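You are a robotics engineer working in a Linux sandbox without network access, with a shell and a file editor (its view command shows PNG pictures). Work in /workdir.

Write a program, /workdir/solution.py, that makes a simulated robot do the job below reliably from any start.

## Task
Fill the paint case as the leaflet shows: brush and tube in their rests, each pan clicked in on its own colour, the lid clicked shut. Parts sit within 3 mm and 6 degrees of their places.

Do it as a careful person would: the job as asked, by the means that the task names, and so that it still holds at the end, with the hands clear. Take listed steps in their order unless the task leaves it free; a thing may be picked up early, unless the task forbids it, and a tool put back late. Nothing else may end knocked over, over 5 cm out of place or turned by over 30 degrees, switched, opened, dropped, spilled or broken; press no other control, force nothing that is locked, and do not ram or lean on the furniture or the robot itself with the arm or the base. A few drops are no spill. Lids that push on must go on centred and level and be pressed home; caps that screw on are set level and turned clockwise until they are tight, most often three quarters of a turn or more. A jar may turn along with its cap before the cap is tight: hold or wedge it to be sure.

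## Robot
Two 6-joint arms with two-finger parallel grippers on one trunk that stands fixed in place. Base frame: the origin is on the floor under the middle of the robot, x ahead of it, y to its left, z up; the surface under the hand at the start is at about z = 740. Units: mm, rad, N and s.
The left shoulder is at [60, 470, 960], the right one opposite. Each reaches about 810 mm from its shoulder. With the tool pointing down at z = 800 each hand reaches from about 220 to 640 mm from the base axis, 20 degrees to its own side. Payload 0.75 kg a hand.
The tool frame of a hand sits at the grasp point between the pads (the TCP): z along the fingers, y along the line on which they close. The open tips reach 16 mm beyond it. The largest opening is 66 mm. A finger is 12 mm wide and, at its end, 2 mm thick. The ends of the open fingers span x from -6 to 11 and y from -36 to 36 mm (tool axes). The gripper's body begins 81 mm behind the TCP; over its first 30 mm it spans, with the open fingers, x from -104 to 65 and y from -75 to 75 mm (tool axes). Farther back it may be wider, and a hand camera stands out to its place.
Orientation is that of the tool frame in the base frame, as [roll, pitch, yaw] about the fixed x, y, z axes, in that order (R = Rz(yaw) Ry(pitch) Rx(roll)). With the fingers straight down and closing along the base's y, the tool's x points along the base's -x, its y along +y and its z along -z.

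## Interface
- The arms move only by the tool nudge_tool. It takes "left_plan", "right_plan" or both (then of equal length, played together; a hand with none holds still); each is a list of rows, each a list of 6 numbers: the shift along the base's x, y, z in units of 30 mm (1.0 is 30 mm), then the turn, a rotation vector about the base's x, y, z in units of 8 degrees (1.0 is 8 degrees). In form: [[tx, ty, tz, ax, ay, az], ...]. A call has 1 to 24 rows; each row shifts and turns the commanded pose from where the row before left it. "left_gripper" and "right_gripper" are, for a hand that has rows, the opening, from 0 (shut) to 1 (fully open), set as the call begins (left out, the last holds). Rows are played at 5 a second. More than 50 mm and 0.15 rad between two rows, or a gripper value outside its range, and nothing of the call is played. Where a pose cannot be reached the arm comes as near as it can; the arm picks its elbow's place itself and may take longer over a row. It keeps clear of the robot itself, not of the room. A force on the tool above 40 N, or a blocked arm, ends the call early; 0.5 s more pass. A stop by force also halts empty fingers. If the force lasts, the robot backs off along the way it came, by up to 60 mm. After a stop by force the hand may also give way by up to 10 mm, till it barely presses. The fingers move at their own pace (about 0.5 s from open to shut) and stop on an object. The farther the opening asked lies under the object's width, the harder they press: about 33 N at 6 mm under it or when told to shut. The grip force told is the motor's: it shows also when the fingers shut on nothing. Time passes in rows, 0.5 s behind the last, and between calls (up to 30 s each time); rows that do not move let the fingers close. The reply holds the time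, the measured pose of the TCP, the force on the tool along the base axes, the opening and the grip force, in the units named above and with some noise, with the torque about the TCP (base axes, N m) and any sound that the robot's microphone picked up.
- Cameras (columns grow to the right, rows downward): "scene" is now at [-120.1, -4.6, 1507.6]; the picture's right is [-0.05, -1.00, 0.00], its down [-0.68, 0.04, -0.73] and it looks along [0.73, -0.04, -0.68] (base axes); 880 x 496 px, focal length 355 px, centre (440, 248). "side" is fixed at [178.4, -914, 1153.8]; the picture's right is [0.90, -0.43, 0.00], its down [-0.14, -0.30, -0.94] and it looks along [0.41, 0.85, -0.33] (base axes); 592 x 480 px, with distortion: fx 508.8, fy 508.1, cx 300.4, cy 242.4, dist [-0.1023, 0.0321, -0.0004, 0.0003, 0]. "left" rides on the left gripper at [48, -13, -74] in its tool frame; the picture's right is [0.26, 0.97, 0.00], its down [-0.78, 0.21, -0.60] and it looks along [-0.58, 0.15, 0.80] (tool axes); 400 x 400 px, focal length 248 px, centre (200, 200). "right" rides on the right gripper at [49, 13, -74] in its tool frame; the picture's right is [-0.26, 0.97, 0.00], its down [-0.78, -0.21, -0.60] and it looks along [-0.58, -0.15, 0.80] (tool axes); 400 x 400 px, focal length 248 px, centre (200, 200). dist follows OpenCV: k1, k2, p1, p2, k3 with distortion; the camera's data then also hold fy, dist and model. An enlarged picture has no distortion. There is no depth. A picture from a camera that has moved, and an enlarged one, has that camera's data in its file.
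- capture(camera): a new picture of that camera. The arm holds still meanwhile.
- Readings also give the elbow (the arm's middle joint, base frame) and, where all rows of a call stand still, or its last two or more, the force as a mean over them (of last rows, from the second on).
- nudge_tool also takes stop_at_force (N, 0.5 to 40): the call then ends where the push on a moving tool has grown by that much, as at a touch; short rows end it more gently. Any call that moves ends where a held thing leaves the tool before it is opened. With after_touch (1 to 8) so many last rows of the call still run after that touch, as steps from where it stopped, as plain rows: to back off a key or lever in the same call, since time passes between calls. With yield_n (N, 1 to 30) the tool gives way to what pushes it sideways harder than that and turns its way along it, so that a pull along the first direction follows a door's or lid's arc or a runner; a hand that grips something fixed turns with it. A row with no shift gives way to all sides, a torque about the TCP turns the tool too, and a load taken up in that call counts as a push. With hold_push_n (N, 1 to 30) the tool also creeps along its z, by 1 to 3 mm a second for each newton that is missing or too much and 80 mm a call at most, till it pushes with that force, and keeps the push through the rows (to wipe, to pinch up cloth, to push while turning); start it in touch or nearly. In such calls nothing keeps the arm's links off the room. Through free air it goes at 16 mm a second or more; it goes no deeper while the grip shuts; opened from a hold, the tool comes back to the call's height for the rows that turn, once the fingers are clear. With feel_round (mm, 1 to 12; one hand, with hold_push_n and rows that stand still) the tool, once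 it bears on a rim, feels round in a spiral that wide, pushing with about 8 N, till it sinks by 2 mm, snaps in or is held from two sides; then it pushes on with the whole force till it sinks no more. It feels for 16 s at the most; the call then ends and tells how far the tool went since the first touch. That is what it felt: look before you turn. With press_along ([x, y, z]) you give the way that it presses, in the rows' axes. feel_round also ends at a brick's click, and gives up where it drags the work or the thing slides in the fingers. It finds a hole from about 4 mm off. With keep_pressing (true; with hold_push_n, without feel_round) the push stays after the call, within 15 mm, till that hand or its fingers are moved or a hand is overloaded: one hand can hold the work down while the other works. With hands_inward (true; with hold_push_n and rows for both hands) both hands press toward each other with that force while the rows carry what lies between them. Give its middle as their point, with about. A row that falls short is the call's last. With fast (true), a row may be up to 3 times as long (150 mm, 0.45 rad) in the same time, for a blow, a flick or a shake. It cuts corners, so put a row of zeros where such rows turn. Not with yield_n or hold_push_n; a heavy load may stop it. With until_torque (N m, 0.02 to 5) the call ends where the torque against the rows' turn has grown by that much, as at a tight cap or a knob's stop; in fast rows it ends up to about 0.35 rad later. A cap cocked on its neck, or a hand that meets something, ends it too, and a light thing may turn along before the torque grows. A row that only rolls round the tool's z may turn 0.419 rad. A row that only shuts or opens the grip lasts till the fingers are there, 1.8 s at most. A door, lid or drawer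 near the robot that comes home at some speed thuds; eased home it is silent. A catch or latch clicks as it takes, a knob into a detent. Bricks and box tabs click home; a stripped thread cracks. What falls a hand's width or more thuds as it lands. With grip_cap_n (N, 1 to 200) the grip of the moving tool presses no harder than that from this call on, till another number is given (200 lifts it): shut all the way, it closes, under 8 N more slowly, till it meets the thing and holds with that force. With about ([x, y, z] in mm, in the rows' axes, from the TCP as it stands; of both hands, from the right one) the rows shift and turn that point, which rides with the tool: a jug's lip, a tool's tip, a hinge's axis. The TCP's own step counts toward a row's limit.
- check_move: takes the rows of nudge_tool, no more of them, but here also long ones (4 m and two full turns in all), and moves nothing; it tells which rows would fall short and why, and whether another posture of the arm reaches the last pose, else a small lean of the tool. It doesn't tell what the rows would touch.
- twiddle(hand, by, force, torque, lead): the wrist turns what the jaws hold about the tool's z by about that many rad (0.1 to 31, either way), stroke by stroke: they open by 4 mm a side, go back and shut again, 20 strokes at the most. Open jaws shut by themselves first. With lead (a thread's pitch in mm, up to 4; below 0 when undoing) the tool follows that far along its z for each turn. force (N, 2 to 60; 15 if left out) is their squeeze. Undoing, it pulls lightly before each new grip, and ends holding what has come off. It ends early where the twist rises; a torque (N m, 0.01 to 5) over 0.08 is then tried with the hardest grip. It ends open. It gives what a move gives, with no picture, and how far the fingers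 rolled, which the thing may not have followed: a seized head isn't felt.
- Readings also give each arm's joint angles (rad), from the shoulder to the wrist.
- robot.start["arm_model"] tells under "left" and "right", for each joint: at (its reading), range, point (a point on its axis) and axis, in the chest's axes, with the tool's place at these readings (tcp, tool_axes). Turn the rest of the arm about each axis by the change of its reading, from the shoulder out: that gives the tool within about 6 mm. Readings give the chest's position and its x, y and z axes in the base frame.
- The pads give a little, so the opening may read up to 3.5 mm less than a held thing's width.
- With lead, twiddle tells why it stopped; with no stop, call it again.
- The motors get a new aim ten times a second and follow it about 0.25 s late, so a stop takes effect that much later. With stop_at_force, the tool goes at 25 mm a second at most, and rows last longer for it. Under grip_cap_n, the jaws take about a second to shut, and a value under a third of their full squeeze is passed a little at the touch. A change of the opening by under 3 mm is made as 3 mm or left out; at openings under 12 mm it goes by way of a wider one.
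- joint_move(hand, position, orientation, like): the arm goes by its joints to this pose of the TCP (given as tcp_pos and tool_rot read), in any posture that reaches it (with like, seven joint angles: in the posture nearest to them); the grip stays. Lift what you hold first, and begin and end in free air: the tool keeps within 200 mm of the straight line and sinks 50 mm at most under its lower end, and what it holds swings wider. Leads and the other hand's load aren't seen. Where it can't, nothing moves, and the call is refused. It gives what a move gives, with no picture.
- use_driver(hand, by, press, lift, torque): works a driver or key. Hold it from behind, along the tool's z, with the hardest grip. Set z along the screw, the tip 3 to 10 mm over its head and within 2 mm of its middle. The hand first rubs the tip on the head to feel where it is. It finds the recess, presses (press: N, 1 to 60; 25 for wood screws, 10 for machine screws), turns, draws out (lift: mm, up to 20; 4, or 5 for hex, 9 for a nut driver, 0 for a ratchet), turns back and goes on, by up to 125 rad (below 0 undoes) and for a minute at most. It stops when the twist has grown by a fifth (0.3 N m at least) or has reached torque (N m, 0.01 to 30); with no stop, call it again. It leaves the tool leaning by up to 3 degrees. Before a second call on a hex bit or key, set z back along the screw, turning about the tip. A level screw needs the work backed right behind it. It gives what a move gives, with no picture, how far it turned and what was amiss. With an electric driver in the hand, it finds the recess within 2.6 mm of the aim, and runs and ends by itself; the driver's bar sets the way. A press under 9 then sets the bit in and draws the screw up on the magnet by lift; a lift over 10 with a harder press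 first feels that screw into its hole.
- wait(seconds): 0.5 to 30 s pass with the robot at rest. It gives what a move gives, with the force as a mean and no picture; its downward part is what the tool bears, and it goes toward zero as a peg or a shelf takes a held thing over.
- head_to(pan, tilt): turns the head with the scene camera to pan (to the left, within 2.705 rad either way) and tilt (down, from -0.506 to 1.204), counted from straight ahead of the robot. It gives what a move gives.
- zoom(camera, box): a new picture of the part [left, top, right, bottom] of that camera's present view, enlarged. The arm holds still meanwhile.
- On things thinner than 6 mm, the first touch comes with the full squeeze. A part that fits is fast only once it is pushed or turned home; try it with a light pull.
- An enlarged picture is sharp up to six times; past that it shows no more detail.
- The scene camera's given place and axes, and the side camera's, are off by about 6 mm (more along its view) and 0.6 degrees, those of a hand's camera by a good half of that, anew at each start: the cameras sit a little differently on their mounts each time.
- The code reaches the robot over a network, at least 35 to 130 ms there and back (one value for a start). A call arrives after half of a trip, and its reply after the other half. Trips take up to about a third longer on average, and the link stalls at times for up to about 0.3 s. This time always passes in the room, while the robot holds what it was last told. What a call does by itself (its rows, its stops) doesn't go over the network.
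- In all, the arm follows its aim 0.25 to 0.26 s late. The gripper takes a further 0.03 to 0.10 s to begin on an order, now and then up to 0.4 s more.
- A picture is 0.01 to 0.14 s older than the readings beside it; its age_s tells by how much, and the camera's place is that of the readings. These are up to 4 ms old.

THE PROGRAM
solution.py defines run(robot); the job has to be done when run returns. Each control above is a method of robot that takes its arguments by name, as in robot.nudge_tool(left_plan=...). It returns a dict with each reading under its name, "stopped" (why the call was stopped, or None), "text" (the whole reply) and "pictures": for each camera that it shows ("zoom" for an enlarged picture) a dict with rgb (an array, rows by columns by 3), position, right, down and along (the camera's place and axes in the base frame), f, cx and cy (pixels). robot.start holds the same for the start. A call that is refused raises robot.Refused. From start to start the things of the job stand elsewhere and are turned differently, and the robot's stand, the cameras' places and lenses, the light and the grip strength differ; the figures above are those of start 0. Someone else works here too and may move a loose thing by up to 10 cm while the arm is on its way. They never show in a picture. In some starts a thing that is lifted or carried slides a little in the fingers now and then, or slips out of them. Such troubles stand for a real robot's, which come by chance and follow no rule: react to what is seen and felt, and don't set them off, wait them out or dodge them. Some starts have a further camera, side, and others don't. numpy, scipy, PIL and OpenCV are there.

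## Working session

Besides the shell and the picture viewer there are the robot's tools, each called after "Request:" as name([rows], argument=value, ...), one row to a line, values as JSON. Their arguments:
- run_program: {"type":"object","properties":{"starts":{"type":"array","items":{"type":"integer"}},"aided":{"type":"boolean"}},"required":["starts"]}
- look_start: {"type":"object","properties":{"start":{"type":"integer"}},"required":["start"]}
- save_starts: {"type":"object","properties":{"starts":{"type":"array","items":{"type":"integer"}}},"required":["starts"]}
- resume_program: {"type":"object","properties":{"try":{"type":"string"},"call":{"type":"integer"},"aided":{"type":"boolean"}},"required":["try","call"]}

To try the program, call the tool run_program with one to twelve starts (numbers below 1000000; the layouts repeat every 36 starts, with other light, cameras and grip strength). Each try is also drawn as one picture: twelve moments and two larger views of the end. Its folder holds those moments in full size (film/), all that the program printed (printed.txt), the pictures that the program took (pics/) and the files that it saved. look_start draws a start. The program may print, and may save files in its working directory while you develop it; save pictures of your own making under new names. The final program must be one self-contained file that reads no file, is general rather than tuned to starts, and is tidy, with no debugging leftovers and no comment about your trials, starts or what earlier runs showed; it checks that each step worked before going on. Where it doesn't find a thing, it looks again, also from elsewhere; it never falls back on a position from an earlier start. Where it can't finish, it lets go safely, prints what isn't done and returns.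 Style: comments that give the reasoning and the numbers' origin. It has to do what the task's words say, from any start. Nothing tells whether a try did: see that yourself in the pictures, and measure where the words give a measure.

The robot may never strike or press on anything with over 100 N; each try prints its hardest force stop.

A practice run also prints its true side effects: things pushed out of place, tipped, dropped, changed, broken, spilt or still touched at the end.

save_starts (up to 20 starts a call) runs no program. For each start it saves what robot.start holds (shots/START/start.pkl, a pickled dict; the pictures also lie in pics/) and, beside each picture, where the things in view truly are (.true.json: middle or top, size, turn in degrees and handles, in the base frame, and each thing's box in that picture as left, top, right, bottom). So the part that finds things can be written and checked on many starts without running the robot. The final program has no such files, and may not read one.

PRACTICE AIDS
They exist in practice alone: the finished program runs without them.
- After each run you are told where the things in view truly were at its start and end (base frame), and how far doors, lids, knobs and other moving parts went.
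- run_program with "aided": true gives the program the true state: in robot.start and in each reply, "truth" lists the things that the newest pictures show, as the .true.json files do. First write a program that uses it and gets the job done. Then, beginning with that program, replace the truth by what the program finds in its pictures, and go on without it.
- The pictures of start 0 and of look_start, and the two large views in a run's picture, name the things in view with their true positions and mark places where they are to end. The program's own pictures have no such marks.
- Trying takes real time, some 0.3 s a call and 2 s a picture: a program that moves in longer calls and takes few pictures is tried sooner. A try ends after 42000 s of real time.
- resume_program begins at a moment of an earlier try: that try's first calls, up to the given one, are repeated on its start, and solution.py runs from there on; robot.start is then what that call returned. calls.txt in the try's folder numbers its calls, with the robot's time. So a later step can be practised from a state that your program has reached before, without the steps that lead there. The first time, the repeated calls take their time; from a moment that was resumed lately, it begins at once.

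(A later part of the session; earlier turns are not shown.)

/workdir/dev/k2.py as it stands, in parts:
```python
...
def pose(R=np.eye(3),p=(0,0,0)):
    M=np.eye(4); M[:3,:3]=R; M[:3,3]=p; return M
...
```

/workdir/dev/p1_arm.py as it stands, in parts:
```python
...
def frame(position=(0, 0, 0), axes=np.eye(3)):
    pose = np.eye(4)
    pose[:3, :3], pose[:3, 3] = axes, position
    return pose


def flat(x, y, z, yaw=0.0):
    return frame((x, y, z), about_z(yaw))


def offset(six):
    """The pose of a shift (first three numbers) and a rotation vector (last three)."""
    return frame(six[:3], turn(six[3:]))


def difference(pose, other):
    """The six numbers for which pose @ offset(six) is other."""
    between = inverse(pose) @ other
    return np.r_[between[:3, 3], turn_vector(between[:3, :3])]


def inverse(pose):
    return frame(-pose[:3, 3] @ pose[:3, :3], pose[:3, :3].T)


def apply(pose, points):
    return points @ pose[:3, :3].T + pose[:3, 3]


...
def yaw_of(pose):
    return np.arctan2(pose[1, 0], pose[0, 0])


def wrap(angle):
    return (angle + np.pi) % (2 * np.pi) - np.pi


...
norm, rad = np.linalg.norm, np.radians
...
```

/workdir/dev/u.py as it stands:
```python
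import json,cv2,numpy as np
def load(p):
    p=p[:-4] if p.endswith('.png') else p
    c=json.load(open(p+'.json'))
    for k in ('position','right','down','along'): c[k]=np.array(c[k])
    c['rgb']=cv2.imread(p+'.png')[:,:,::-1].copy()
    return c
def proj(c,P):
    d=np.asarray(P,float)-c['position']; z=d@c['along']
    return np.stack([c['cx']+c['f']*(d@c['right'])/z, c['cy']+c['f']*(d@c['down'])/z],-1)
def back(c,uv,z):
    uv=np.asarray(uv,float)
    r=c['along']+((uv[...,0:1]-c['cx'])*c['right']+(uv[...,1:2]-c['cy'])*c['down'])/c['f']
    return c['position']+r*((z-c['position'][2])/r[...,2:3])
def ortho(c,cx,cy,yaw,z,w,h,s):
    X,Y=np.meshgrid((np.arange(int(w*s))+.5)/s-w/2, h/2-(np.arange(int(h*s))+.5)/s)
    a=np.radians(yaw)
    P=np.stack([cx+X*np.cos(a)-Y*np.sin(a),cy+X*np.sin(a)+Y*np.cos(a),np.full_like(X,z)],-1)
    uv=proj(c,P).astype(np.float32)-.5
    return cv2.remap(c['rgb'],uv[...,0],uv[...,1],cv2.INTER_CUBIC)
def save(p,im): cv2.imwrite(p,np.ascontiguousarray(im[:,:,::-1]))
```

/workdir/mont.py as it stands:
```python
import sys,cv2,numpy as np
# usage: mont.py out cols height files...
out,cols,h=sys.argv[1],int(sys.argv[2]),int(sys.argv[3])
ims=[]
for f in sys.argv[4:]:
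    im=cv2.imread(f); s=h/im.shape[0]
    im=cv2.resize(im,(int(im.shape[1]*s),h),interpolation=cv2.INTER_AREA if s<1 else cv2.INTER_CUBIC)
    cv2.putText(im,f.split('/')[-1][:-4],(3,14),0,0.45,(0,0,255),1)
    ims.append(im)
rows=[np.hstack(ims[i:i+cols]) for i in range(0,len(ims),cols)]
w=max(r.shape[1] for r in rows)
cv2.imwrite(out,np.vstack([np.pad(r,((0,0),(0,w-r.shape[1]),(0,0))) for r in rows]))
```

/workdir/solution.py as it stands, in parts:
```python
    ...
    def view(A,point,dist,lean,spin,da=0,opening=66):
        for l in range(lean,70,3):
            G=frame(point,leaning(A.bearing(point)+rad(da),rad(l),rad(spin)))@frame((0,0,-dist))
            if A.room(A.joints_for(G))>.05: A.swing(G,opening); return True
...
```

```bash
cd /workdir && P=runs/017_start1/pics; python mont.py pics/a.png 6 300 $P/004_left.png $P/011_left.png $P/014_left.png $P/016_left.png $P/019_left.png $P/022_left.png $P/026_left.png $P/030_left.png $P/033_left.png $P/037_left.png $P/043_right.png $P/045_right.png $P/048_right.png $P/052_right.png $P/056_right.png $P/060_right.png $P/063_right.png; python mont.py pics/b.png 2 496 $P/008_zoom.png $P/009_zoom.png; cat dev/t2.py; cat dev/pnp.py
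```

```text
from pnp import *
import pickle
from scipy.sparse import lil_matrix
obs=[]
for s in range(36):
    d=pickle.load(open(f'/workdir/shots/{s}/start.pkl','rb'))
    for h in('left','right'):
        c=d['pictures'][h]; obs.append(dict(id=(s,h),c=c,M=np.linalg.inv(camT(c))@pose(d,h),w=d[h+'_width']))
for h,o,c in pickle.load(open('/workdir/runs/006_start0/log.pkl','rb'))[:4]:
    obs.append(dict(id=(0,h),c=c,M=np.linalg.inv(camT(c))@pose(o,h),w=o[h+'_width']))
for h in('left','right'):
    Ms=np.array([np.linalg.inv(o['M']) for o in obs if o['id'][1]==h]); print(h,Ms.mean(0).round(4)[:3],Ms.std(0).max())
ids=sorted(set(o['id'] for o in obs))
# A_out, A_in, B_in, ridge slope(dx,dy per z), edge slope
g=np.array([9,1.5,16, 9,0,16, -1,0,16, .24,.55, -.5,.08])
def segs(g,w,sg):
    Ao,Ai,B=g[0:3],g[3:6],g[6:9]
    Rr=Ao+25*np.array([g[9],g[10],-1]); E=B+25*np.array([g[11],g[12],-1])
    t=np.linspace(.08,1,10)[:,None]; t2=np.linspace(.15,.85,6)[:,None]
    P=np.r_[Ao+t*(Rr-Ao),Ai+t2*(B-Ai),B+t*(E-B)]; D=np.r_[[Ao-Rr]*10,[B-Ai]*6,[E-B]*10]
    return (P+[0,w/2,0])*[1,sg,1],D*[1,sg,1]*sg
def model(o,g,x):
    a=[segs(g,o['w'],sg) for sg in(1,-1)]; P=np.r_[a[0][0],a[1][0]]; D=np.r_[a[0][1],a[1][1]]
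    M=dT(x)@o['M']; uv=pj(o['c'],M,P); t=pj(o['c'],M,P+.001*D)-uv; t/=np.linalg.norm(t,axis=1)[:,None]
    return uv,np.c_[-t[:,1],t[:,0]]
def samp(img,q): q=(q-.5).astype(np.float32); return cv2.remap(img,q[...,0],q[...,1],cv2.INTER_LINEAR,borderMode=cv2.BORDER_REPLICATE)
X={i:np.zeros(6) for i in ids}
for o in obs: o['img']=o['c']['rgb'].max(2).astype(np.float32)
for o in obs[:72]:
    uv,n=model(o,g,np.zeros(6)); G=np.stack(np.meshgrid(np.arange(-30,31),np.arange(-30,31)),-1).reshape(-1,1,2)
    im=np.clip(o['img'],70,130); sc=(samp(im,uv+G+4*n)-samp(im,uv+G-4*n)).sum(1); k=sc.argmax(); X[o['id']][:2]=G[k,0]*.41
for rng in(8,6,4,3,2):
    for o in obs:
        uv,n=model(o,g,X[o['id']]); s=np.arange(-rng,rng+.01,.25); pr=samp(o['img'],uv[:,None]+s[None,:,None]*n[:,None])
        d=ni.gaussian_filter1d(pr,3,axis=1,order=1,mode='nearest'); i=d[:,1:-1].argmax(1)+1; r=np.arange(len(i)); a,b,cc=d[r,i-1],d[r,i],d[r,i+1]
        off=s[i]+.125*(a-cc)/np.minimum(a-2*b+cc,-1e-6); o['ok']=(b>3)&(abs(off)<rng-.3); o['e']=uv+np.clip(off,-rng,rng)[:,None]*n; o['n']=n
    def f(p):
        r=[((model(o,p[:13],p[13+6*ids.index(o['id']):][:6])[0]-o['e'])*o['n']).sum(1)*o['ok'] for o in obs]
        return np.r_[np.concatenate(r),(p[13:].reshape(-1,6)*[.05,.05,.05,25,25,25]).ravel(),p[2]-p[5],p[8]-p[5],p[0]-p[3],(p[4]-p[7])*3,(p[4])*.2]
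    p=np.r_[g,np.concatenate([X[i] for i in ids])]
    S=lil_matrix((len(f(p)),len(p))); S[:,:13]=1
    for k,o in enumerate(obs): j=13+6*ids.index(o['id']); S[52*k:52*k+52,j:j+6]=1
    for j in range(len(p)-13): S[52*len(obs)+j,13+j]=1
    r=least_squares(f,p,jac_sparsity=S,loss='soft_l1',f_scale=.3,x_scale='jac',max_nfev=25); p=r.x; g=p[:13]
    for k,i in enumerate(ids): X[i]=p[13+6*k:][:6]
    print(g.round(3),np.median(abs(r.fun[:52*len(obs)])),np.mean([o['ok'].mean() for o in obs]))
A=np.array([X[i] for i in ids]); print(A.mean(0),A.std(0),abs(A).max(0)); print(X[(0,'right')],X[(0,'left')])
import sys; sys.path.insert(0,'/workdir/dev')
from u import *; from kin import *
from scipy.optimize import least_squares
from scipy import ndimage as ni
WELL=np.array([[(i-2.5)*38,y] for y in (36,-36) for i in range(6)])
def camT(c): return T(Rot.from_matrix(np.c_[c['right'],c['down'],c['along']]).as_matrix(),c['position'])
def pj(c,M,P):
    X=P@M[:3,:3].T+M[:3,3]; return X[:,:2]/X[:,2:]*c['f']+[c['cx'],c['cy']]
def dT(x): return T(rv(x[3:6]),x[:3])
def dots(c):
    g=c['rgb'].min(2).astype(np.float32); out=[]
    from skimage_free import blobs
def blobs(c):
    g=c['rgb'].min(2); out=[]
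    for th in (60,90,120,150,170):
        cs,_=cv2.findContours((g<th).astype(np.uint8),cv2.RETR_LIST,cv2.CHAIN_APPROX_NONE)
        for k in cs:
            if len(k)<25: continue
            e=cv2.fitEllipse(k); a=np.pi*e[1][0]*e[1][1]/4+1e-6
            if abs(cv2.contourArea(k)/a-1)<.03 and g[int(e[0][1])%g.shape[0],int(e[0][0])%g.shape[1]]<th and all(np.hypot(*(np.array(e[0])+.5-o))>5 for o in out): out.append(np.array(e[0])+.5)
    return np.array(out)
def edges(c,M,P,N,rng,img):
    uv=pj(c,M,P); 
    Tn=np.cross(N,[0,0,1.]); t=pj(c,M,P+.01*Tn)-uv; t/=np.linalg.norm(t,axis=1)[:,None]; n=np.c_[t[:,1],-t[:,0]]
    n*=np.sign(((pj(c,M,P+.01*N)-uv)*n).sum(1))[:,None]
    s=np.arange(-rng,rng+.01,.25); q=(uv[:,None]+s[None,:,None]*n[:,None]-.5).astype(np.float32)
    pr=cv2.remap(img,q[...,0],q[...,1],cv2.INTER_CUBIC,borderValue=np.nan)
    d=ni.gaussian_filter1d(pr,3,axis=1,order=1,mode='nearest'); ok=np.isfinite(d).all(1); d=np.nan_to_num(d)
    i=d[:,1:-1].argmax(1)+1; r=np.arange(len(i)); a,b,cc=d[r,i-1],d[r,i],d[r,i+1]
    off=s[i]+.25*.5*(a-cc)/np.minimum(a-2*b+cc,-1e-6)
    ok&=(b>3)&(abs(off)<rng-.5)
    return uv+off[:,None]*n,n,ok
def fitcase(c,Wc,rad=10):
    M0=np.linalg.inv(camT(c))@Wc; B=blobs(c); P=np.c_[WELL,np.zeros(12)][:11]
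    best=(0,)
    for dz in np.arange(-24,25,4):
      for dx in np.arange(-24,25,3):
        for dy in np.arange(-24,25,3):
            M=M0@T(np.eye(3),[dx,dy,dz]); D=np.linalg.norm(pj(c,M,P)[:,None]-B,axis=2).min(1); sc=np.exp(-D**2/100).sum()
            if sc>best[0]: best=(sc,M)
    M=best[1]
    for th in (14,12,8):
        D=np.linalg.norm(pj(c,M,P)[:,None]-B,axis=2); ok=D.min(1)<th; j=D.argmin(1)
        x=least_squares(lambda x:np.r_[(pj(c,M@dT(x),P[ok])-B[j[ok]]).ravel(),x[3:]*10],np.zeros(6)).x; M=M@dT(x)
    a=np.arange(24)*np.pi/12; N=np.tile(np.c_[np.cos(a),np.sin(a),0*a],(ok.sum(),1)); C=np.repeat(P[ok],24,0)
    img=c['rgb'].min(2).astype(np.float32)
    for rng in (4,3,2):
        e,n,k=edges(c,M,C+rad*N,N,rng,img)
        r=least_squares(lambda x:((pj(c,M@dT(x),(C+x[6]*N)[k])-e[k])*n[k]).sum(1),np.r_[np.zeros(6),rad],loss='cauchy',f_scale=.3); M=M@dT(r.x); rad=r.x[6]
    return M,ok.sum(),np.median(abs(r.fun)),rad
if __name__=='__main__':
    import pickle
    log=pickle.load(open('runs/006_start0/log.pkl','rb'))
    Wc=T(rv([0,0,np.radians(-50)]),[540,-77,746])
    for h,o,c in log[5:]:
        M,n,res,rad=fitcase(c,Wc)
        Ct=Wc@np.linalg.inv(M); Cr=camT(c); Tr=pose(o,h); Tt=Ct@np.linalg.inv(Cr)@Tr
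        print(n,round(res,2),round(rad,2),'cam err',(Ct[:3,3]-Cr[:3,3]).round(1),'rot',np.degrees(vr(Ct[:3,:3]@Cr[:3,:3].T)).round(2),'tcp',Tr[:3,3],'tcp err',(Tt[:3,3]-Tr[:3,3]).round(1),joints(o,h))
    print((np.linalg.inv(Tr)@Cr).round(3))
```

View /workdir/pics/a.png

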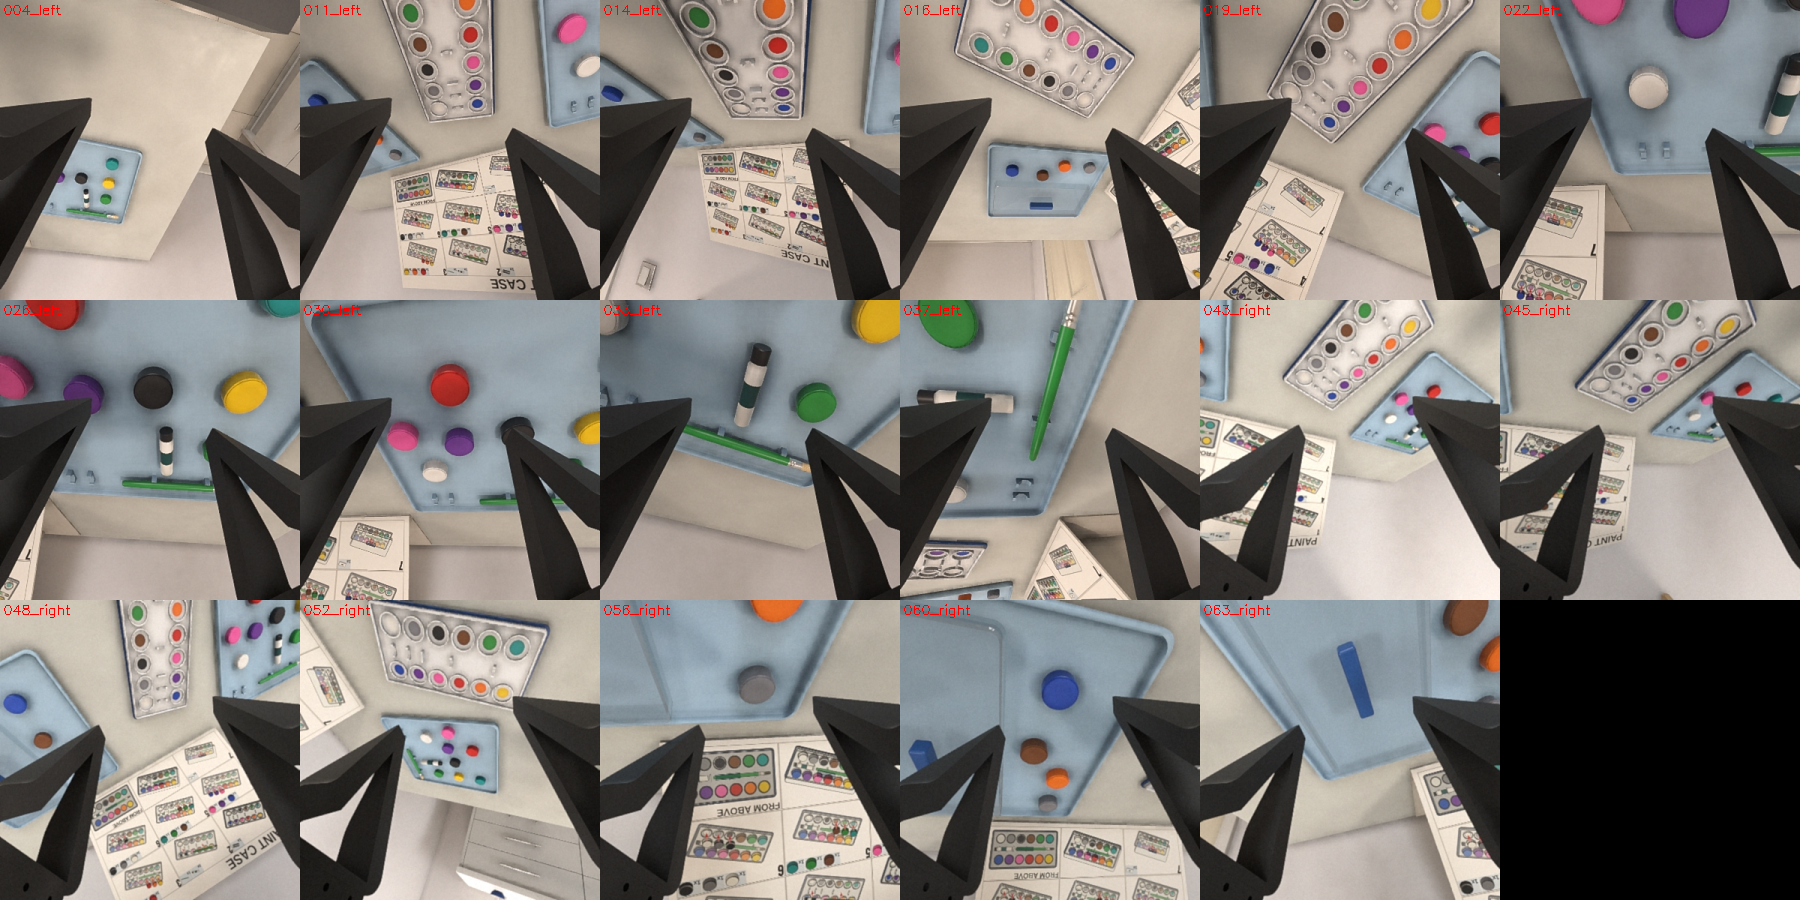

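View /workdir/pics/b.png

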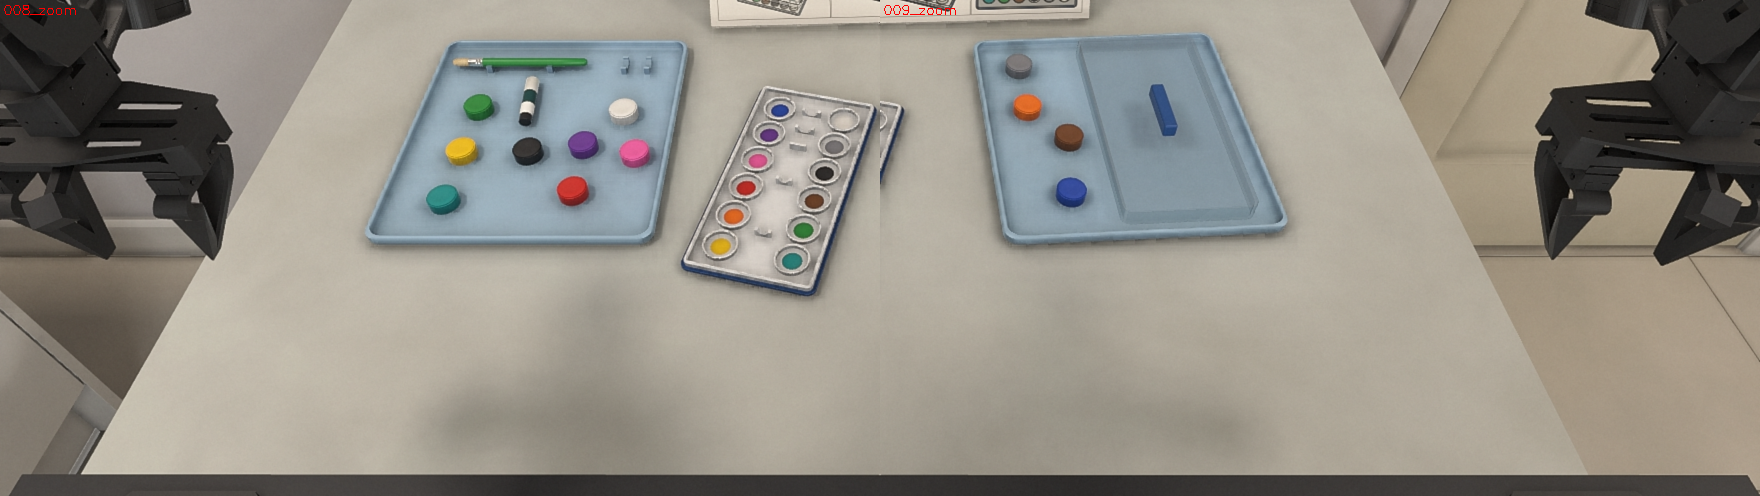

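```bash
cd /workdir && cat > dev/t20.py <<'E'
import pickle,numpy as np,cv2
ims=[]
for s in (1,2,7,9,13,20,28,33):
    log,st,tr=pickle.load(open(f'runs/017_start{s}/log.pkl','rb'))
    T=[p for t,_,_,p in log if t=='tile']; sc=[p for t,_,_,p in log if t=='scene'][0]
    print(s,sc['f'],sc['cx'],sc['cy'],[(round(p['f'],2),round(p['cx'],2),round(p['cy'],2),p['rgb'].shape) for p in T], st['left_width'],st['right_width'])
    if s in(1,7):
        for t,side,w,p in log:
            if t in('white paint pan','red paint pan','paint tube','short brush','case lid','blue paint pan'):
                ims.append(cv2.resize(p['rgb'][20:220,110:290,::-1],None,fx=1.7,fy=1.7,interpolation=cv2.INTER_CUBIC))
cv2.imwrite('pics/a.png',np.vstack([np.hstack(ims[:6]),np.hstack(ims[6:12])]))
print(tr['case lid'],tr['paint case'],tr['red paint pan'])
E
python dev/t20.py
```

```text
1 350.0 440.0 248.0 [(986.3, 867.0, 129.6, (496, 880, 3)), (986.3, 14.5, 129.6, (496, 880, 3))] 65.9 65.9
2 297.0 440.0 248.0 [(990.0, 866.7, 128.0, (496, 880, 3)), (993.8, 13.4, 127.5, (496, 880, 3))] 66.1 66.1
7 344.8 440.0 248.0 [(988.4, 868.5, 129.0, (496, 880, 3)), (988.6, 12.8, 129.0, (496, 880, 3))] 65.9 65.9
9 371.9 440.0 248.0 [(988.7, 869.4, 131.0, (496, 880, 3)), (991.7, 10.7, 130.7, (496, 880, 3))] 66.0 66.0
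13 331.7 440.0 248.0 [(989.5, 868.1, 128.7, (496, 880, 3)), (991.1, 12.7, 128.5, (496, 880, 3))] 66.0 66.0
20 318.5 440.0 248.0 [(987.0, 867.6, 130.3, (496, 880, 3)), (987.4, 13.8, 130.2, (496, 880, 3))] 65.9 65.9
28 352.0 440.0 248.0 [(986.4, 867.3, 131.7, (496, 880, 3)), (986.4, 14.1, 131.7, (496, 880, 3))] 66.0 66.0
33 326.8 440.0 248.0 [(988.1, 867.9, 130.1, (496, 880, 3)), (988.2, 13.6, 130.0, (496, 880, 3))] 66.1 66.1
{'name': 'case lid', 'centre': [576.0, -456.0, 762.0], 'size': [256.0, 134.0, 37.0], 'yaw': 4.0, 'tilt': 0, 'foot_top_z': [744.0, 781.0]} {'name': 'paint case', 'centre': [549.0, -119.0, 747.0], 'size': [256.0, 134.0, 15.0], 'yaw': -145.0, 'tilt': 0, 'foot_top_z': [740.0, 755.0]} {'name': 'red paint pan', 'centre': [488.0, 224.0, 751.0], 'size': [30.0, 30.0, 14.0], 'yaw': -104.0, 'tilt': 0, 'foot_top_z': [744.0, 758.0]}
```

View /workdir/pics/a.png

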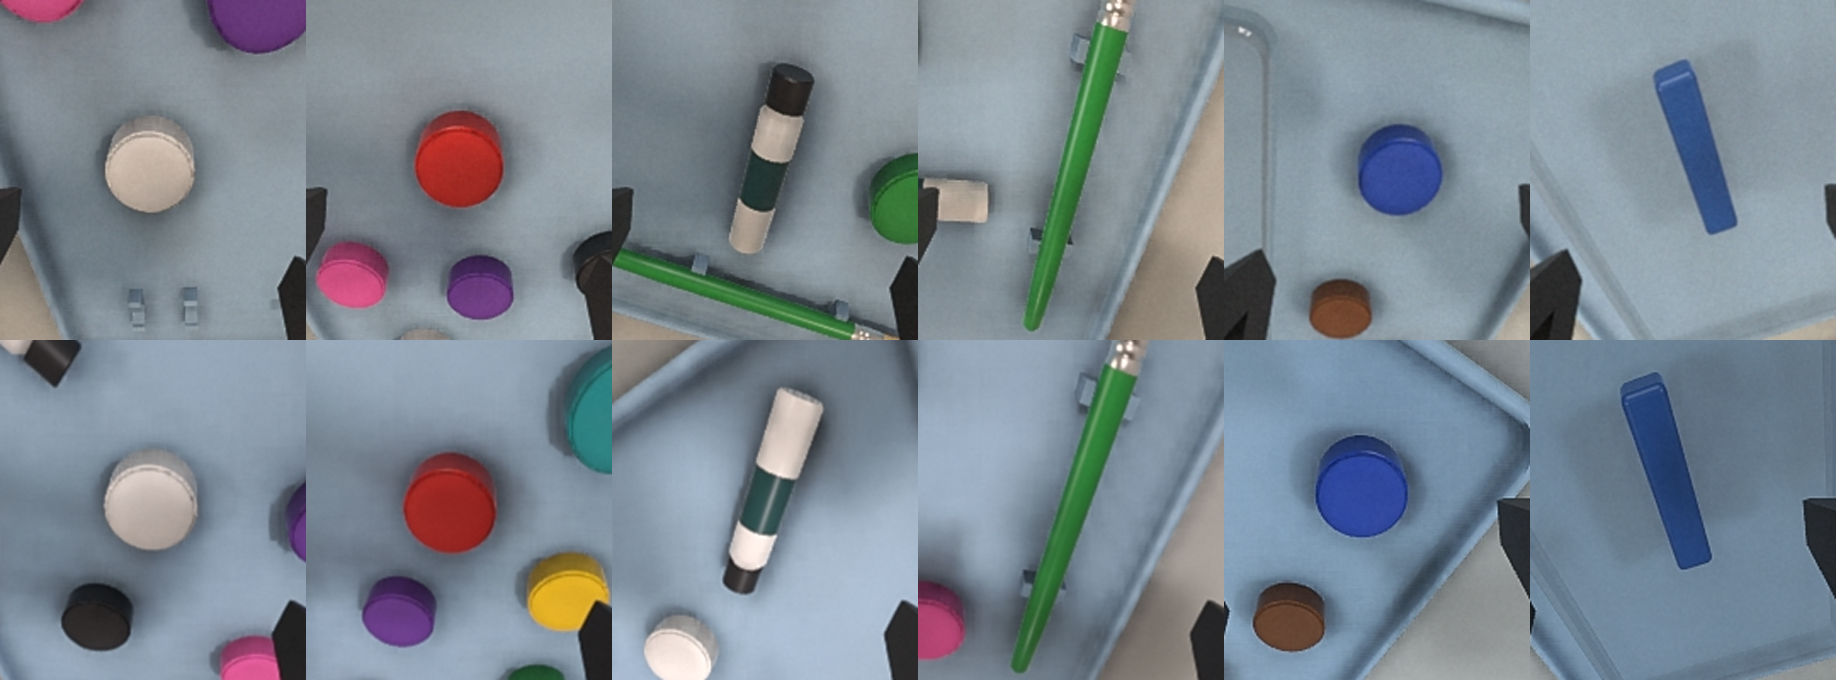

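```bash
cd /workdir && cat > dev/p2_vision.py <<'E'


# ---------------------------------------------------------------- the things

TABLE = 740.0

# Colours as shares of the table's colour in the same picture, which cancels light and camera.
COLOURS = {
    "yellow": (1.31, 1.10, 0.25), "orange": (1.31, 0.66, 0.28), "red": (1.12, 0.32, 0.30),
    "pink": (1.29, 0.56, 0.96), "purple": (0.62, 0.38, 0.87), "blue": (0.31, 0.45, 0.98),
    "teal": (0.27, 0.80, 0.83), "green": (0.34, 0.79, 0.42), "brown": (0.65, 0.43, 0.32),
    "black": (0.28, 0.28, 0.30), "grey": (0.73, 0.74, 0.80), "white": (1.20, 1.19, 1.22),
    "tray": (0.80, 0.94, 1.08), "navy": (0.26, 0.45, 0.80), "band": (0.20, 0.38, 0.40),
}

# The case's frame lies in the middle of its floor, x along the rows. The leaflet's view from above:
ROWS = {36: ("yellow", "orange", "red", "pink", "purple", "blue"),
        -36: ("teal", "green", "brown", "black", "grey", "white")}
WELLS = {colour: (38 * (i - 2.5), y) for y, row in ROWS.items() for i, colour in enumerate(row)}
CASE_FLOOR = TABLE + 5


def drum(radius, *heights):
    a = np.arange(48) * np.pi / 24
    return np.vstack([np.c_[radius * np.cos(a), radius * np.sin(a), np.full(48, z)] for z in heights])


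def rod(*sections):
    """A body of revolution along x, from (x, radius) pairs."""
    return np.vstack([drum(radius, x) for x, radius in sections])[:, [2, 0, 1]]


def box(xs, ys, zs):
    return np.array([(x, y, z) for x in xs for y in ys for z in zs], float)


def finger(opening, side):
    """The last 25 mm of a finger, in the hand's frame."""
    end = box((-4.8, 4.8), (0, 2), (0,))
    slopes = np.array([(-0.354, 0.097, -1), (-0.354, 0.2, -1), (0.212, 0.097, -1), (0.212, 0.403, -1)])
    return (np.vstack([end, end + 25 * slopes]) + (0, opening / 2, 0)) * (1, side, 1)


class Thing:
    """Something to be found: convex parts, each as (corner points, colour), and its last known pose."""

    def __init__(self, name, parts, level=0.0):
        self.name, self.parts, self.level = name, parts, level
        self.pose = None

    def probes(self):
        """Points that must show a part's colour (weight above 0), and points round it that must not."""
        points, colours, weights = [], [], []
        a = np.arange(12) * np.pi / 6
        around = np.c_[np.cos(a), np.sin(a), 0 * a]
        around /= norm(around, 4, axis=1, keepdims=True)
        for corners, colour in self.parts:
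            middle, half = (corners.max(0) + corners.min(0)) / 2, np.ptp(corners, axis=0) / 2
            spokes = corners[np.linspace(0, len(corners), 8, endpoint=False).astype(int)] - middle
            points += [middle + 0.8 * spokes, middle + 0.3 * spokes[::2], middle + around * (half + half[2] + 3)]
            colours += [COLOURS[colour]] * 24
            weights += [1] * 12 + [-1] * 12
        return np.vstack(points), np.array(colours), np.array(weights) * 2 / len(weights)


PAN = np.vstack([drum(15, -7, 5.5), drum(14.3, 7)])
TUBE = [(rod((-33, 7), (-12, 7)), "white"), (rod((-12, 7), (7.7, 7)), "band"),
        (rod((7.7, 7), (23, 7)), "white"), (rod((23, 6), (33, 6)), "black")]
BRUSH = [(rod((-42, 5), (10, 5), (76, 3.5)), "green"), (rod((-76, 3), (-42, 5)), "white")]
HANDLE = [(box((-32, 32), (-6.5, 6.5), (22, 37)), "navy")]


def case_parts(seated=()):
    """The dots and the pans that cover them; the white dot has no edge to go by."""
    return [((PAN + (0, 0, 7) if colour in seated else drum(10, 0)) + (x, y, 0), colour)
            for colour, (x, y) in WELLS.items() if colour != "white"]


# ---------------------------------------------------------------- seeing

class View:
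    """A picture and the pose of its camera (axes: right, down, along)."""

    def __init__(self, rgb, f, centre, pose):
        self.rgb, self.f, self.centre, self.pose = rgb.astype(np.float32), f, np.array(centre), pose
        self.white = np.median(self.rgb[:len(rgb) // 3], axis=(0, 1))

    def project(self, points):
        local = apply(inverse(self.pose), points)
        return self.centre + self.f * local[..., :2] / np.maximum(local[..., 2:], 1)

    def on_level(self, pixels, z):
        rays = np.c_[(pixels - self.centre) / self.f, np.ones(len(pixels))] @ self.pose[:3, :3].T
        return self.pose[:3, 3] + rays * ((z - self.pose[2, 3]) / np.minimum(rays[:, 2], -1e-3))[:, None]

    def at(self, pixels):
        """The colours at these pixels (rows by columns by 2), NaN where nothing is to be seen."""
        return cv2.remap(self.rgb, (pixels - 0.5).astype(np.float32), None, cv2.INTER_LINEAR,
                         borderValue=(np.nan,) * 3)

    def hide(self, points):
        """Blank out what a convex body covers."""
        hull = cv2.convexHull(self.project(points).astype(np.int32))
        cv2.fillConvexPoly(self.rgb, hull, (np.nan,) * 3)

    def likeness(self, seen, colour):
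        """From 0 to 1. Shade changes brightness a lot and hue little, least of all that of greys."""
        wanted = np.log(np.minimum(colour, 255 / self.white) + 0.08).astype(np.float32)
        ratio = np.log(seen / self.white + 0.08) - wanted
        brightness = ratio.mean(-1)
        hue = (ratio ** 2).sum(-1) - 3 * brightness ** 2
        return np.exp(-0.5 * (hue / (0.06 + 0.28 * wanted.std(-1)) ** 2 + (brightness / 0.3) ** 2))

    def scores(self, thing, poses):
        """How well the thing's colours fit at each pose; what is out of sight counts as a poor fit."""
        points, colours, weights = thing.probes()
        placed = (poses[:, :3, :3] @ points.T + poses[:, :3, 3:]).transpose(0, 2, 1)
        alike = self.likeness(self.at(self.project(placed)), colours)
        return np.where(np.isnan(alike), np.where(weights > 0, 0.3, 0.1), alike) @ weights

    def anneal(self, thing, poses, shift, yaw):
        """Scatter the best poses in the thing's own plane, ever more finely, and return the winner."""
        random = np.random.default_rng(0)
        for scale in 1, 0.5, 0.25, 0.12:
            best = poses[np.argsort(-self.scores(thing, poses))[:12]]
            x, y, a = random.normal(size=(3, 480)) * scale * np.array([[shift], [shift], [yaw]])
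            poses = np.vstack([best, np.tile(best, (40, 1, 1)) @ flats(x, y, 0, a)])
        scores = self.scores(thing, poses)
        return poses[scores.argmax()], scores.max()

    def search(self, thing, allowed):
        """The thing's best level pose among the allowed places on the table, and its score."""
        random = np.random.default_rng(0)
        pixels = np.mgrid[:self.rgb.shape[1]:3, :self.rgb.shape[0]:3].reshape(2, -1).T
        pixels = pixels[allowed(self.on_level(pixels, thing.level))]
        poses = []
        for corners, colour in thing.parts:
            # Each part is tried where its colour shows, with the thing turned any way about it.
            odds = np.nan_to_num(self.likeness(self.rgb[pixels[:, 1], pixels[:, 0]], COLOURS[colour])) ** 2
            odds = odds.astype(float) + 1e-9
            chosen = random.choice(pixels, 8000 // len(thing.parts), p=odds / odds.sum())
            x, y, _ = self.on_level(chosen + 0.5, thing.level + corners[:, 2].mean()).T
            poses.append(flats(x, y, thing.level, random.uniform(-np.pi, np.pi, len(x)))
                         @ flat(*-corners[:, :2].mean(0), 0))
        return self.anneal(thing, np.vstack(poses), 5, 0.08)

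    def edges(self, thing, pose, reach):
        """Points on the parts' outlines, with the normal and the edge found within reach (mm) in the picture."""
        points, normals, colours = [], [], []
        for corners, colour in thing.parts:
            pixels = self.project(apply(pose, corners)).astype(np.float32)
            order = cv2.convexHull(pixels, returnPoints=False)[:, 0]
            order = np.r_[order, order[0]]
            sides = np.diff(pixels[order], axis=0)
            run = np.r_[0, np.cumsum(norm(sides, axis=1))]
            marks = np.linspace(0, run[-1], int(np.clip(run[-1] / 4, 16, 120)), endpoint=False)
            side = sides[np.searchsorted(run, marks, "right") - 1]
            points.append(np.column_stack([np.interp(marks, run, axis) for axis in corners[order].T]))
            normals.append(side[:, ::-1] * (1, -1) / norm(side, axis=1, keepdims=True))
            colours += [COLOURS[colour]] * len(marks)
        points, normals, colours = np.vstack(points), np.vstack(normals), np.array(colours)
        reach = np.clip(reach * self.f / norm(pose[:3, 3] - self.pose[:3, 3]), 1.5, 16)
        steps = np.arange(-int(2 * reach) - 4, int(2 * reach) + 5) / 2
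        pixels = self.project(apply(pose, points))
        profiles = self.at(pixels[:, None] + steps[:, None] * normals[:, None])
        shown = ~np.isnan(profiles[:, len(steps) // 2, 0])
        # An edge is a steep change, in linear light, that has the part's colour on its inner side.
        alike = self.likeness(profiles, colours[:, None])
        light = (profiles / 255) ** 2.2
        steep = norm(light[:, 5:-3] + light[:, 6:-2] - light[:, 3:-5] - light[:, 2:-6], axis=2)
        merit = np.nan_to_num(steep * alike[:, :-8] * (1.2 - alike[:, 8:]))
        peaks = (steep[:, 1:-1] >= steep[:, :-2]) & (steep[:, 1:-1] > steep[:, 2:])
        merit = merit[:, 1:-1] * peaks
        rows, best = np.arange(len(points)), merit.argmax(1)
        before, top, after = (steep[rows, best + k] for k in range(3))
        found = merit[rows, best] > 0.01
        where = steps[best + 5] + (after - before) / np.maximum(2 * top - before - after, 1e-6) / 4
        return points[found], normals[found], (pixels + where[:, None] * normals)[found], shown.sum()

    def fit(self, thing, pose, doubt, expected=None, reaches=(5, 2.5, 1.2)):
        """Fit the outline, from a pose that is near. doubt: how far each of the six may be from expected."""
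        expected = pose if expected is None else expected
        change = difference(expected, pose)

        def misses(six):
            gaps = ((self.project(apply(expected @ offset(six), points)) - edge) * normals).sum(1)
            return gaps

        for reach in reaches:
            points, normals, edge, shown = self.edges(thing, expected @ offset(change), reach)
            if len(points) < 8:
                return Sighting(pose, np.diag(np.square(doubt)), 0.0, 0)
            for width in reach, reach / 2, reach / 4:
                gaps = misses(change)
                slopes = np.array([misses(change + 1e-4 * step) - gaps for step in np.eye(6)]).T * 1e4
                # Neighbouring points err alike, so each counts as if it were a pixel off.
                weighted = slopes.T / (1 + (gaps / width) ** 2) ** 2
                covariance = np.linalg.inv(weighted @ slopes + np.diag(1 / np.square(doubt)))
                change = change - covariance @ (weighted @ gaps + change / np.square(doubt))
        good = (abs(misses(change)) < 1).sum()
        return Sighting(expected @ offset(change), covariance, good / max(shown, 1), good)


# A fitted pose, its covariance, and the share and number of outline points that lie on an edge.
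Sighting = namedtuple("Sighting", "pose covariance share count")


def flats(x, y, z, yaw):
    poses = np.tile(np.eye(4), (len(x), 1, 1))
    poses[:, 0, 3], poses[:, 1, 3], poses[:, 2, 3] = x, y, z
    poses[:, 0, 0] = poses[:, 1, 1] = np.cos(yaw)
    poses[:, 0, 1], poses[:, 1, 0] = -np.sin(yaw), np.sin(yaw)
    return poses


def camera_pose(picture):
    axes = np.column_stack([picture["right"], picture["down"], picture["along"]])
    return frame(picture["position"], Rotation.from_matrix(axes).as_matrix())


def mosaic(pictures):
    """Enlarged pictures of one camera, left to right, as one view."""
    first, last = pictures[0], pictures[-1]
    height, width = first["rgb"].shape[:2]
    canvas = np.zeros((height, int(first["cx"] + width - last["cx"]) - 4, 3), np.uint8)
    for picture in pictures:
        scale = first["f"] / picture["f"]
        shift = [first[c] - 0.5 - scale * (picture[c] - 0.5) for c in ("cx", "cy")]
        cv2.warpAffine(picture["rgb"], np.c_[scale * np.eye(2), shift], canvas.shape[1::-1], canvas,
                       borderMode=cv2.BORDER_TRANSPARENT)
    return View(canvas, first["f"], (first["cx"], first["cy"]), camera_pose(first))
E
sed -i '1i from collections import namedtuple\n' dev/p1_arm.py
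cat > dev/build.sh <<'E'
cd /workdir/dev && cat p[0-9]_*.py > core.py
E
sh dev/build.sh
cat > dev/t21.py <<'E'
import sys,time; sys.path.insert(0,'/workdir/dev')
from core import *
import pickle
np.set_printoptions(precision=2,suppress=True,linewidth=160)
def things():
    T={c+' paint pan':Thing(c,[(PAN,c)],751) for c in WELLS}
    T['paint tube']=Thing('tube',TUBE,752.5); T['short brush']=Thing('brush',BRUSH,754); T['case lid']=Thing('lid',HANDLE,744); T['paint case']=Thing('case',case_parts(),745)
    return T
def draw(im,V,t,pose,col=(255,0,255)):
    for c,_ in t.parts: cv2.polylines(im,[(cv2.convexHull(V.project(apply(pose,c)).astype(np.float32))*16-8).astype(np.int32)],True,col,1,cv2.LINE_AA,4)
def scene(log):
    V=mosaic([p for t,_,_,p in log if t=='tile'])
    g=np.stack(np.meshgrid(np.arange(240,700,10),np.arange(-450,450,10),[740]),-1)[:,:,0]
    V.white=np.nanmedian(V.at(V.project(g)),axis=(0,1)); return V
if __name__=='__main__':
  for s in (1,2,7,9,13,20,28,33):
    log,st,tr=pickle.load(open(f'runs/017_start{s}/log.pkl','rb')); V=scene(log); t0=time.time(); out=[]
    for n,t in things().items():
        P,sc=V.search(t,lambda p:(p[:,0]>230)&(p[:,0]<725)&(abs(p[:,1])<600))
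        S=V.fit(t,P,[10,10,.1,.001,.001,.2]); e=S.pose[:2,3]-tr[n]['centre'][:2]
        out.append(f"{t.name} {sc:.2f} {S.share:.2f} ({e[0]:.0f},{e[1]:.0f})"+('' if 'pan' in n else f" {np.degrees(wrap(yaw_of(S.pose)-rad(tr[n]['yaw']))):.0f}"))
    print(s,V.white,round(time.time()-t0,1),' | '.join(out))
E
python dev/t21.py
```

```text
1 [166.   164.63 156.77] 1.0 yellow 0.89 0.92 (14,-4) | orange 0.93 0.95 (15,-4) | red 0.92 1.00 (14,-3) | pink 0.93 0.83 (14,-3) | purple 0.92 1.00 (15,-3) | blue 0.93 1.00 (14,-3) | teal 0.90 1.00 (14,-4) | green 0.90 1.00 (15,-3) | brown 0.91 1.00 (14,-3) | black 0.73 1.00 (15,-3) | grey 0.60 1.00 (16,-4) | white 0.76 0.96 (15,-3) | tube 0.60 0.70 (13,-4) -0 | brush 0.60 0.55 (15,0) 1 | lid 0.76 0.94 (14,-3) 180 | case 0.68 0.99 (14,-4) 0
2 [172.75 172.51 167.28] 0.9 yellow 0.90 0.84 (8,7) | orange 0.94 0.92 (8,9) | red 0.93 1.00 (8,8) | pink 0.93 0.78 (8,8) | purple 0.92 1.00 (7,8) | blue 0.93 0.89 (8,10) | teal 0.90 1.00 (7,8) | green 0.89 1.00 (8,8) | brown 0.89 1.00 (8,10) | black 0.73 1.00 (8,8) | grey 0.64 0.91 (8,9) | white 0.72 0.96 (8,8) | tube 0.69 0.83 (6,8) -0 | brush 0.61 0.64 (8,9) 0 | lid 0.71 0.82 (7,12) -0 | case 0.72 0.99 (8,9) -0
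7 [133.68 147.65 151.95] 0.8 yellow 0.86 0.88 (-7,-0) | orange 0.88 0.96 (-14,3) | red 0.89 1.00 (-7,1) | pink 0.81 0.83 (-9,-1) | purple 0.87 1.00 (-8,-0) | blue 0.91 0.96 (-12,3) | teal 0.90 0.96 (-6,1) | green 0.88 1.00 (-8,-1) | brown 0.84 0.84 (-13,2) | black 0.65 0.79 (-10,-1) | grey 0.37 0.68 (-112,-106) | white 0.40 0.80 (-9,-0) | tube 0.37 0.65 (-10,0) -0 | brush 0.49 0.59 (-9,1) -1 | lid 0.73 0.78 (-14,5) -180 | case 0.68 0.94 (-10,2) -0
9 [155.29 161.   162.43] 0.8 yellow 0.90 0.96 (3,-9) | orange 0.92 1.00 (3,-11) | red 0.91 1.00 (3,-9) | pink 0.88 0.96 (3,-8) | purple 0.88 1.00 (3,-8) | blue 0.92 1.00 (3,-10) | teal 0.90 1.00 (3,-9) | green 0.89 1.00 (3,-9) | brown 0.89 1.00 (3,-11) | black 0.64 1.00 (3,-9) | grey 0.46 0.78 (5,-12) | white 0.52 0.83 (2,-9) | tube 0.41 0.63 (1,-9) 0 | brush 0.56 0.63 (3,-9) 0 | lid 0.72 1.00 (3,-11) -0 | case 0.71 0.99 (4,-9) 0
13 [164.42 153.29 139.38] 0.8 yellow 0.91 0.96 (22,11) | orange 0.93 0.95 (25,4) | red 0.93 1.00 (21,10) | pink 0.93 0.96 (24,8) | purple 0.94 1.00 (23,9) | blue 0.94 1.00 (22,4) | teal 0.92 1.00 (21,10) | green 0.91 1.00 (24,11) | brown 0.90 1.00 (24,4) | black 0.73 1.00 (22,9) | grey 0.63 1.00 (27,4) | white 0.81 1.00 (23,9) | tube 0.62 0.78 (27,10) 0 | brush 0.57 0.66 (23,-23) 179 | lid 0.82 1.00 (24,3) 180 | case 0.60 0.85 (25,6) -0
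20 [165.12 166.94 158.91] 0.9 yellow 0.91 0.84 (-3,1) | orange 0.93 1.00 (-1,6) | red 0.92 0.96 (-1,2) | pink 0.93 0.92 (-2,2) | purple 0.90 1.00 (-2,2) | blue 0.93 0.89 (0,5) | teal 0.90 1.00 (-2,2) | green 0.88 0.96 (-3,2) | brown 0.92 0.96 (-0,6) | black 0.72 1.00 (-1,3) | grey 0.64 1.00 (-1,5) | white 0.73 0.75 (-2,3) | tube 0.70 0.82 (-4,2) 0 | brush 0.59 0.61 (-3,3) 1 | lid 0.74 0.81 (-1,7) 179 | case 0.67 1.00 (-1,4) -0
28 [154.11 158.79 155.87] 0.8 yellow 0.88 0.88 (-5,-5) | orange 0.91 1.00 (1,-7) | red 0.91 1.00 (-4,-5) | pink 0.90 1.00 (-4,-5) | purple 0.91 1.00 (-3,-5) | blue 0.94 1.00 (0,-7) | teal 0.90 1.00 (-5,-5) | green 0.91 1.00 (-5,-5) | brown 0.92 1.00 (0,-7) | black 0.73 0.84 (-4,-5) | grey 0.64 1.00 (2,-7) | white 0.71 0.96 (-4,-5) | tube 0.63 0.77 (-2,-4) 1 | brush 0.56 0.71 (-4,-2) 1 | lid 0.83 1.00 (1,-7) 180 | case 0.71 1.00 (-1,-6) -0
33 [142.4  146.99 147.66] 0.8 yellow 0.91 1.00 (-5,-14) | orange 0.93 1.00 (-13,-9) | red 0.92 1.00 (-4,-12) | pink 0.90 0.83 (-5,-15) | purple 0.94 0.88 (-5,-13) | blue 0.93 1.00 (-11,-8) | teal 0.93 0.92 (-3,-13) | green 0.92 0.96 (-5,-15) | brown 0.92 1.00 (-12,-9) | black 0.77 0.96 (-6,-11) | grey 0.67 1.00 (-14,-10) | white 0.74 0.78 (-8,-13) | tube 0.51 0.58 (-10,-15) -0 | brush 0.61 0.68 (-7,-14) 0 | lid 0.80 0.84 (-13,-7) 179 | case 0.67 0.98 (-9,-11) -1
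```

```bash
cd /workdir && cat > dev/t22.py <<'E'
from t21 import *
ims=[]
for s in (1,2,7,9,13,20,28,33):
    log,st,tr=pickle.load(open(f'runs/017_start{s}/log.pkl','rb')); V=scene(log); T=things(); out=[]
    def true(n): return flat(*tr[n]['centre'][:2],T[n].level,rad(tr[n]['yaw']))
    def loc(n,ref):
        P,_=V.search(T[ref],lambda p:(p[:,0]>230)&(p[:,0]<725)&(abs(p[:,1])<600)); d=P[:2,3]-tr[ref]['centre'][:2]
        return flat(*d,0)@true(n)
    def col(P,p): return np.median(V.at(V.project(apply(P,np.array(p)+np.random.randn(1,30,3)*[1.5,1,0]))),axis=(0,1))/V.white
    for n,ref,p in(('white paint pan','red paint pan',(0,0,7)),('grey paint pan','orange paint pan',(0,0,7)),('black paint pan','red paint pan',(0,0,7)),('red paint pan','red paint pan',(-25,0,-7)),('paint case','paint case',(-39,0,0)),('paint tube','red paint pan',(-2,0,0)),('case lid','case lid',(0,0,37)),('short brush','green paint pan',(0,0,0)),('short brush','green paint pan',(-66,0,0))):
        out.append(f'{n[:7]}{col(loc(n,ref),p)}')
    print(s,V.white.round(),*out)
    if s in (7,9,13,33): ims.append(V.rgb[:,300:1450,::-1].astype(np.uint8))
cv2.imwrite('pics/a.png',cv2.resize(np.vstack([np.hstack(ims[:2]),np.hstack(ims[2:])]),None,fx=.8,fy=.8,interpolation=cv2.INTER_AREA))
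E
python dev/t22.py
```

```text
1 [166. 165. 157.] white p[1.38 1.33 1.31] grey pa[0.76 0.74 0.77] black p[0.35 0.34 0.34] red pai[0.83 0.92 1.03] paint c[1.29 1.26 1.27] paint t[0.26 0.43 0.43] case li[0.31 0.49 0.82] short b[0.53 0.95 0.58] short b[1.33 1.18 0.95]
2 [173. 173. 167.] white p[1.4  1.35 1.33] grey pa[0.73 0.71 0.75] black p[0.35 0.34 0.35] red pai[0.88 0.98 1.11] paint c[1.28 1.25 1.26] paint t[0.29 0.47 0.48] case li[0.3  0.46 0.76] short b[0.4  0.83 0.47] short b[1.26 1.1  0.88]
7 [134. 148. 152.] white p[1.49 1.37 1.33] grey pa[0.79 0.75 0.76] black p[0.36 0.33 0.34] red pai[0.87 0.95 1.04] paint c[1.37 1.28 1.27] paint t[0.27 0.45 0.44] case li[0.31 0.48 0.81] short b[0.38 0.79 0.46] short b[1.43 1.2  0.94]
9 [155. 161. 162.] white p[1.46 1.36 1.33] grey pa[0.78 0.74 0.78] black p[0.36 0.34 0.34] red pai[0.84 0.91 1.01] paint c[1.32 1.25 1.25] paint t[0.3  0.47 0.47] case li[0.33 0.49 0.81] short b[0.51 0.96 0.55] short b[1.36 1.15 0.91]
13 [164. 153. 139.] white p[1.39 1.34 1.33] grey pa[0.75 0.72 0.75] black p[0.34 0.31 0.32] red pai[0.83 0.93 1.04] paint c[1.28 1.25 1.27] paint t[0.29 0.45 0.48] case li[0.31 0.49 0.82] short b[0.34 0.79 0.41] short b[1.21 1.08 0.87]
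20 [165. 167. 159.] white p[1.38 1.33 1.32] grey pa[0.75 0.73 0.77] black p[0.34 0.33 0.33] red pai[0.87 0.97 1.07] paint c[1.28 1.25 1.26] paint t[0.27 0.47 0.47] case li[0.29 0.46 0.78] short b[0.44 0.87 0.49] short b[1.21 1.02 0.76]
28 [154. 159. 156.] white p[1.4  1.33 1.31] grey pa[0.73 0.71 0.75] black p[0.35 0.33 0.33] red pai[0.86 0.96 1.07] paint c[1.28 1.24 1.25] paint t[0.35 0.49 0.51] case li[0.29 0.47 0.79] short b[0.63 1.02 0.67] short b[1.36 1.18 0.94]
33 [142. 147. 148.] white p[1.41 1.35 1.33] grey pa[0.72 0.71 0.74] black p[0.33 0.32 0.33] red pai[0.78 0.89 1.  ] paint c[1.27 1.24 1.25] paint t[0.28 0.45 0.46] case li[0.3  0.46 0.78] short b[0.41 0.87 0.47] short b[1.35 1.17 0.93]
```

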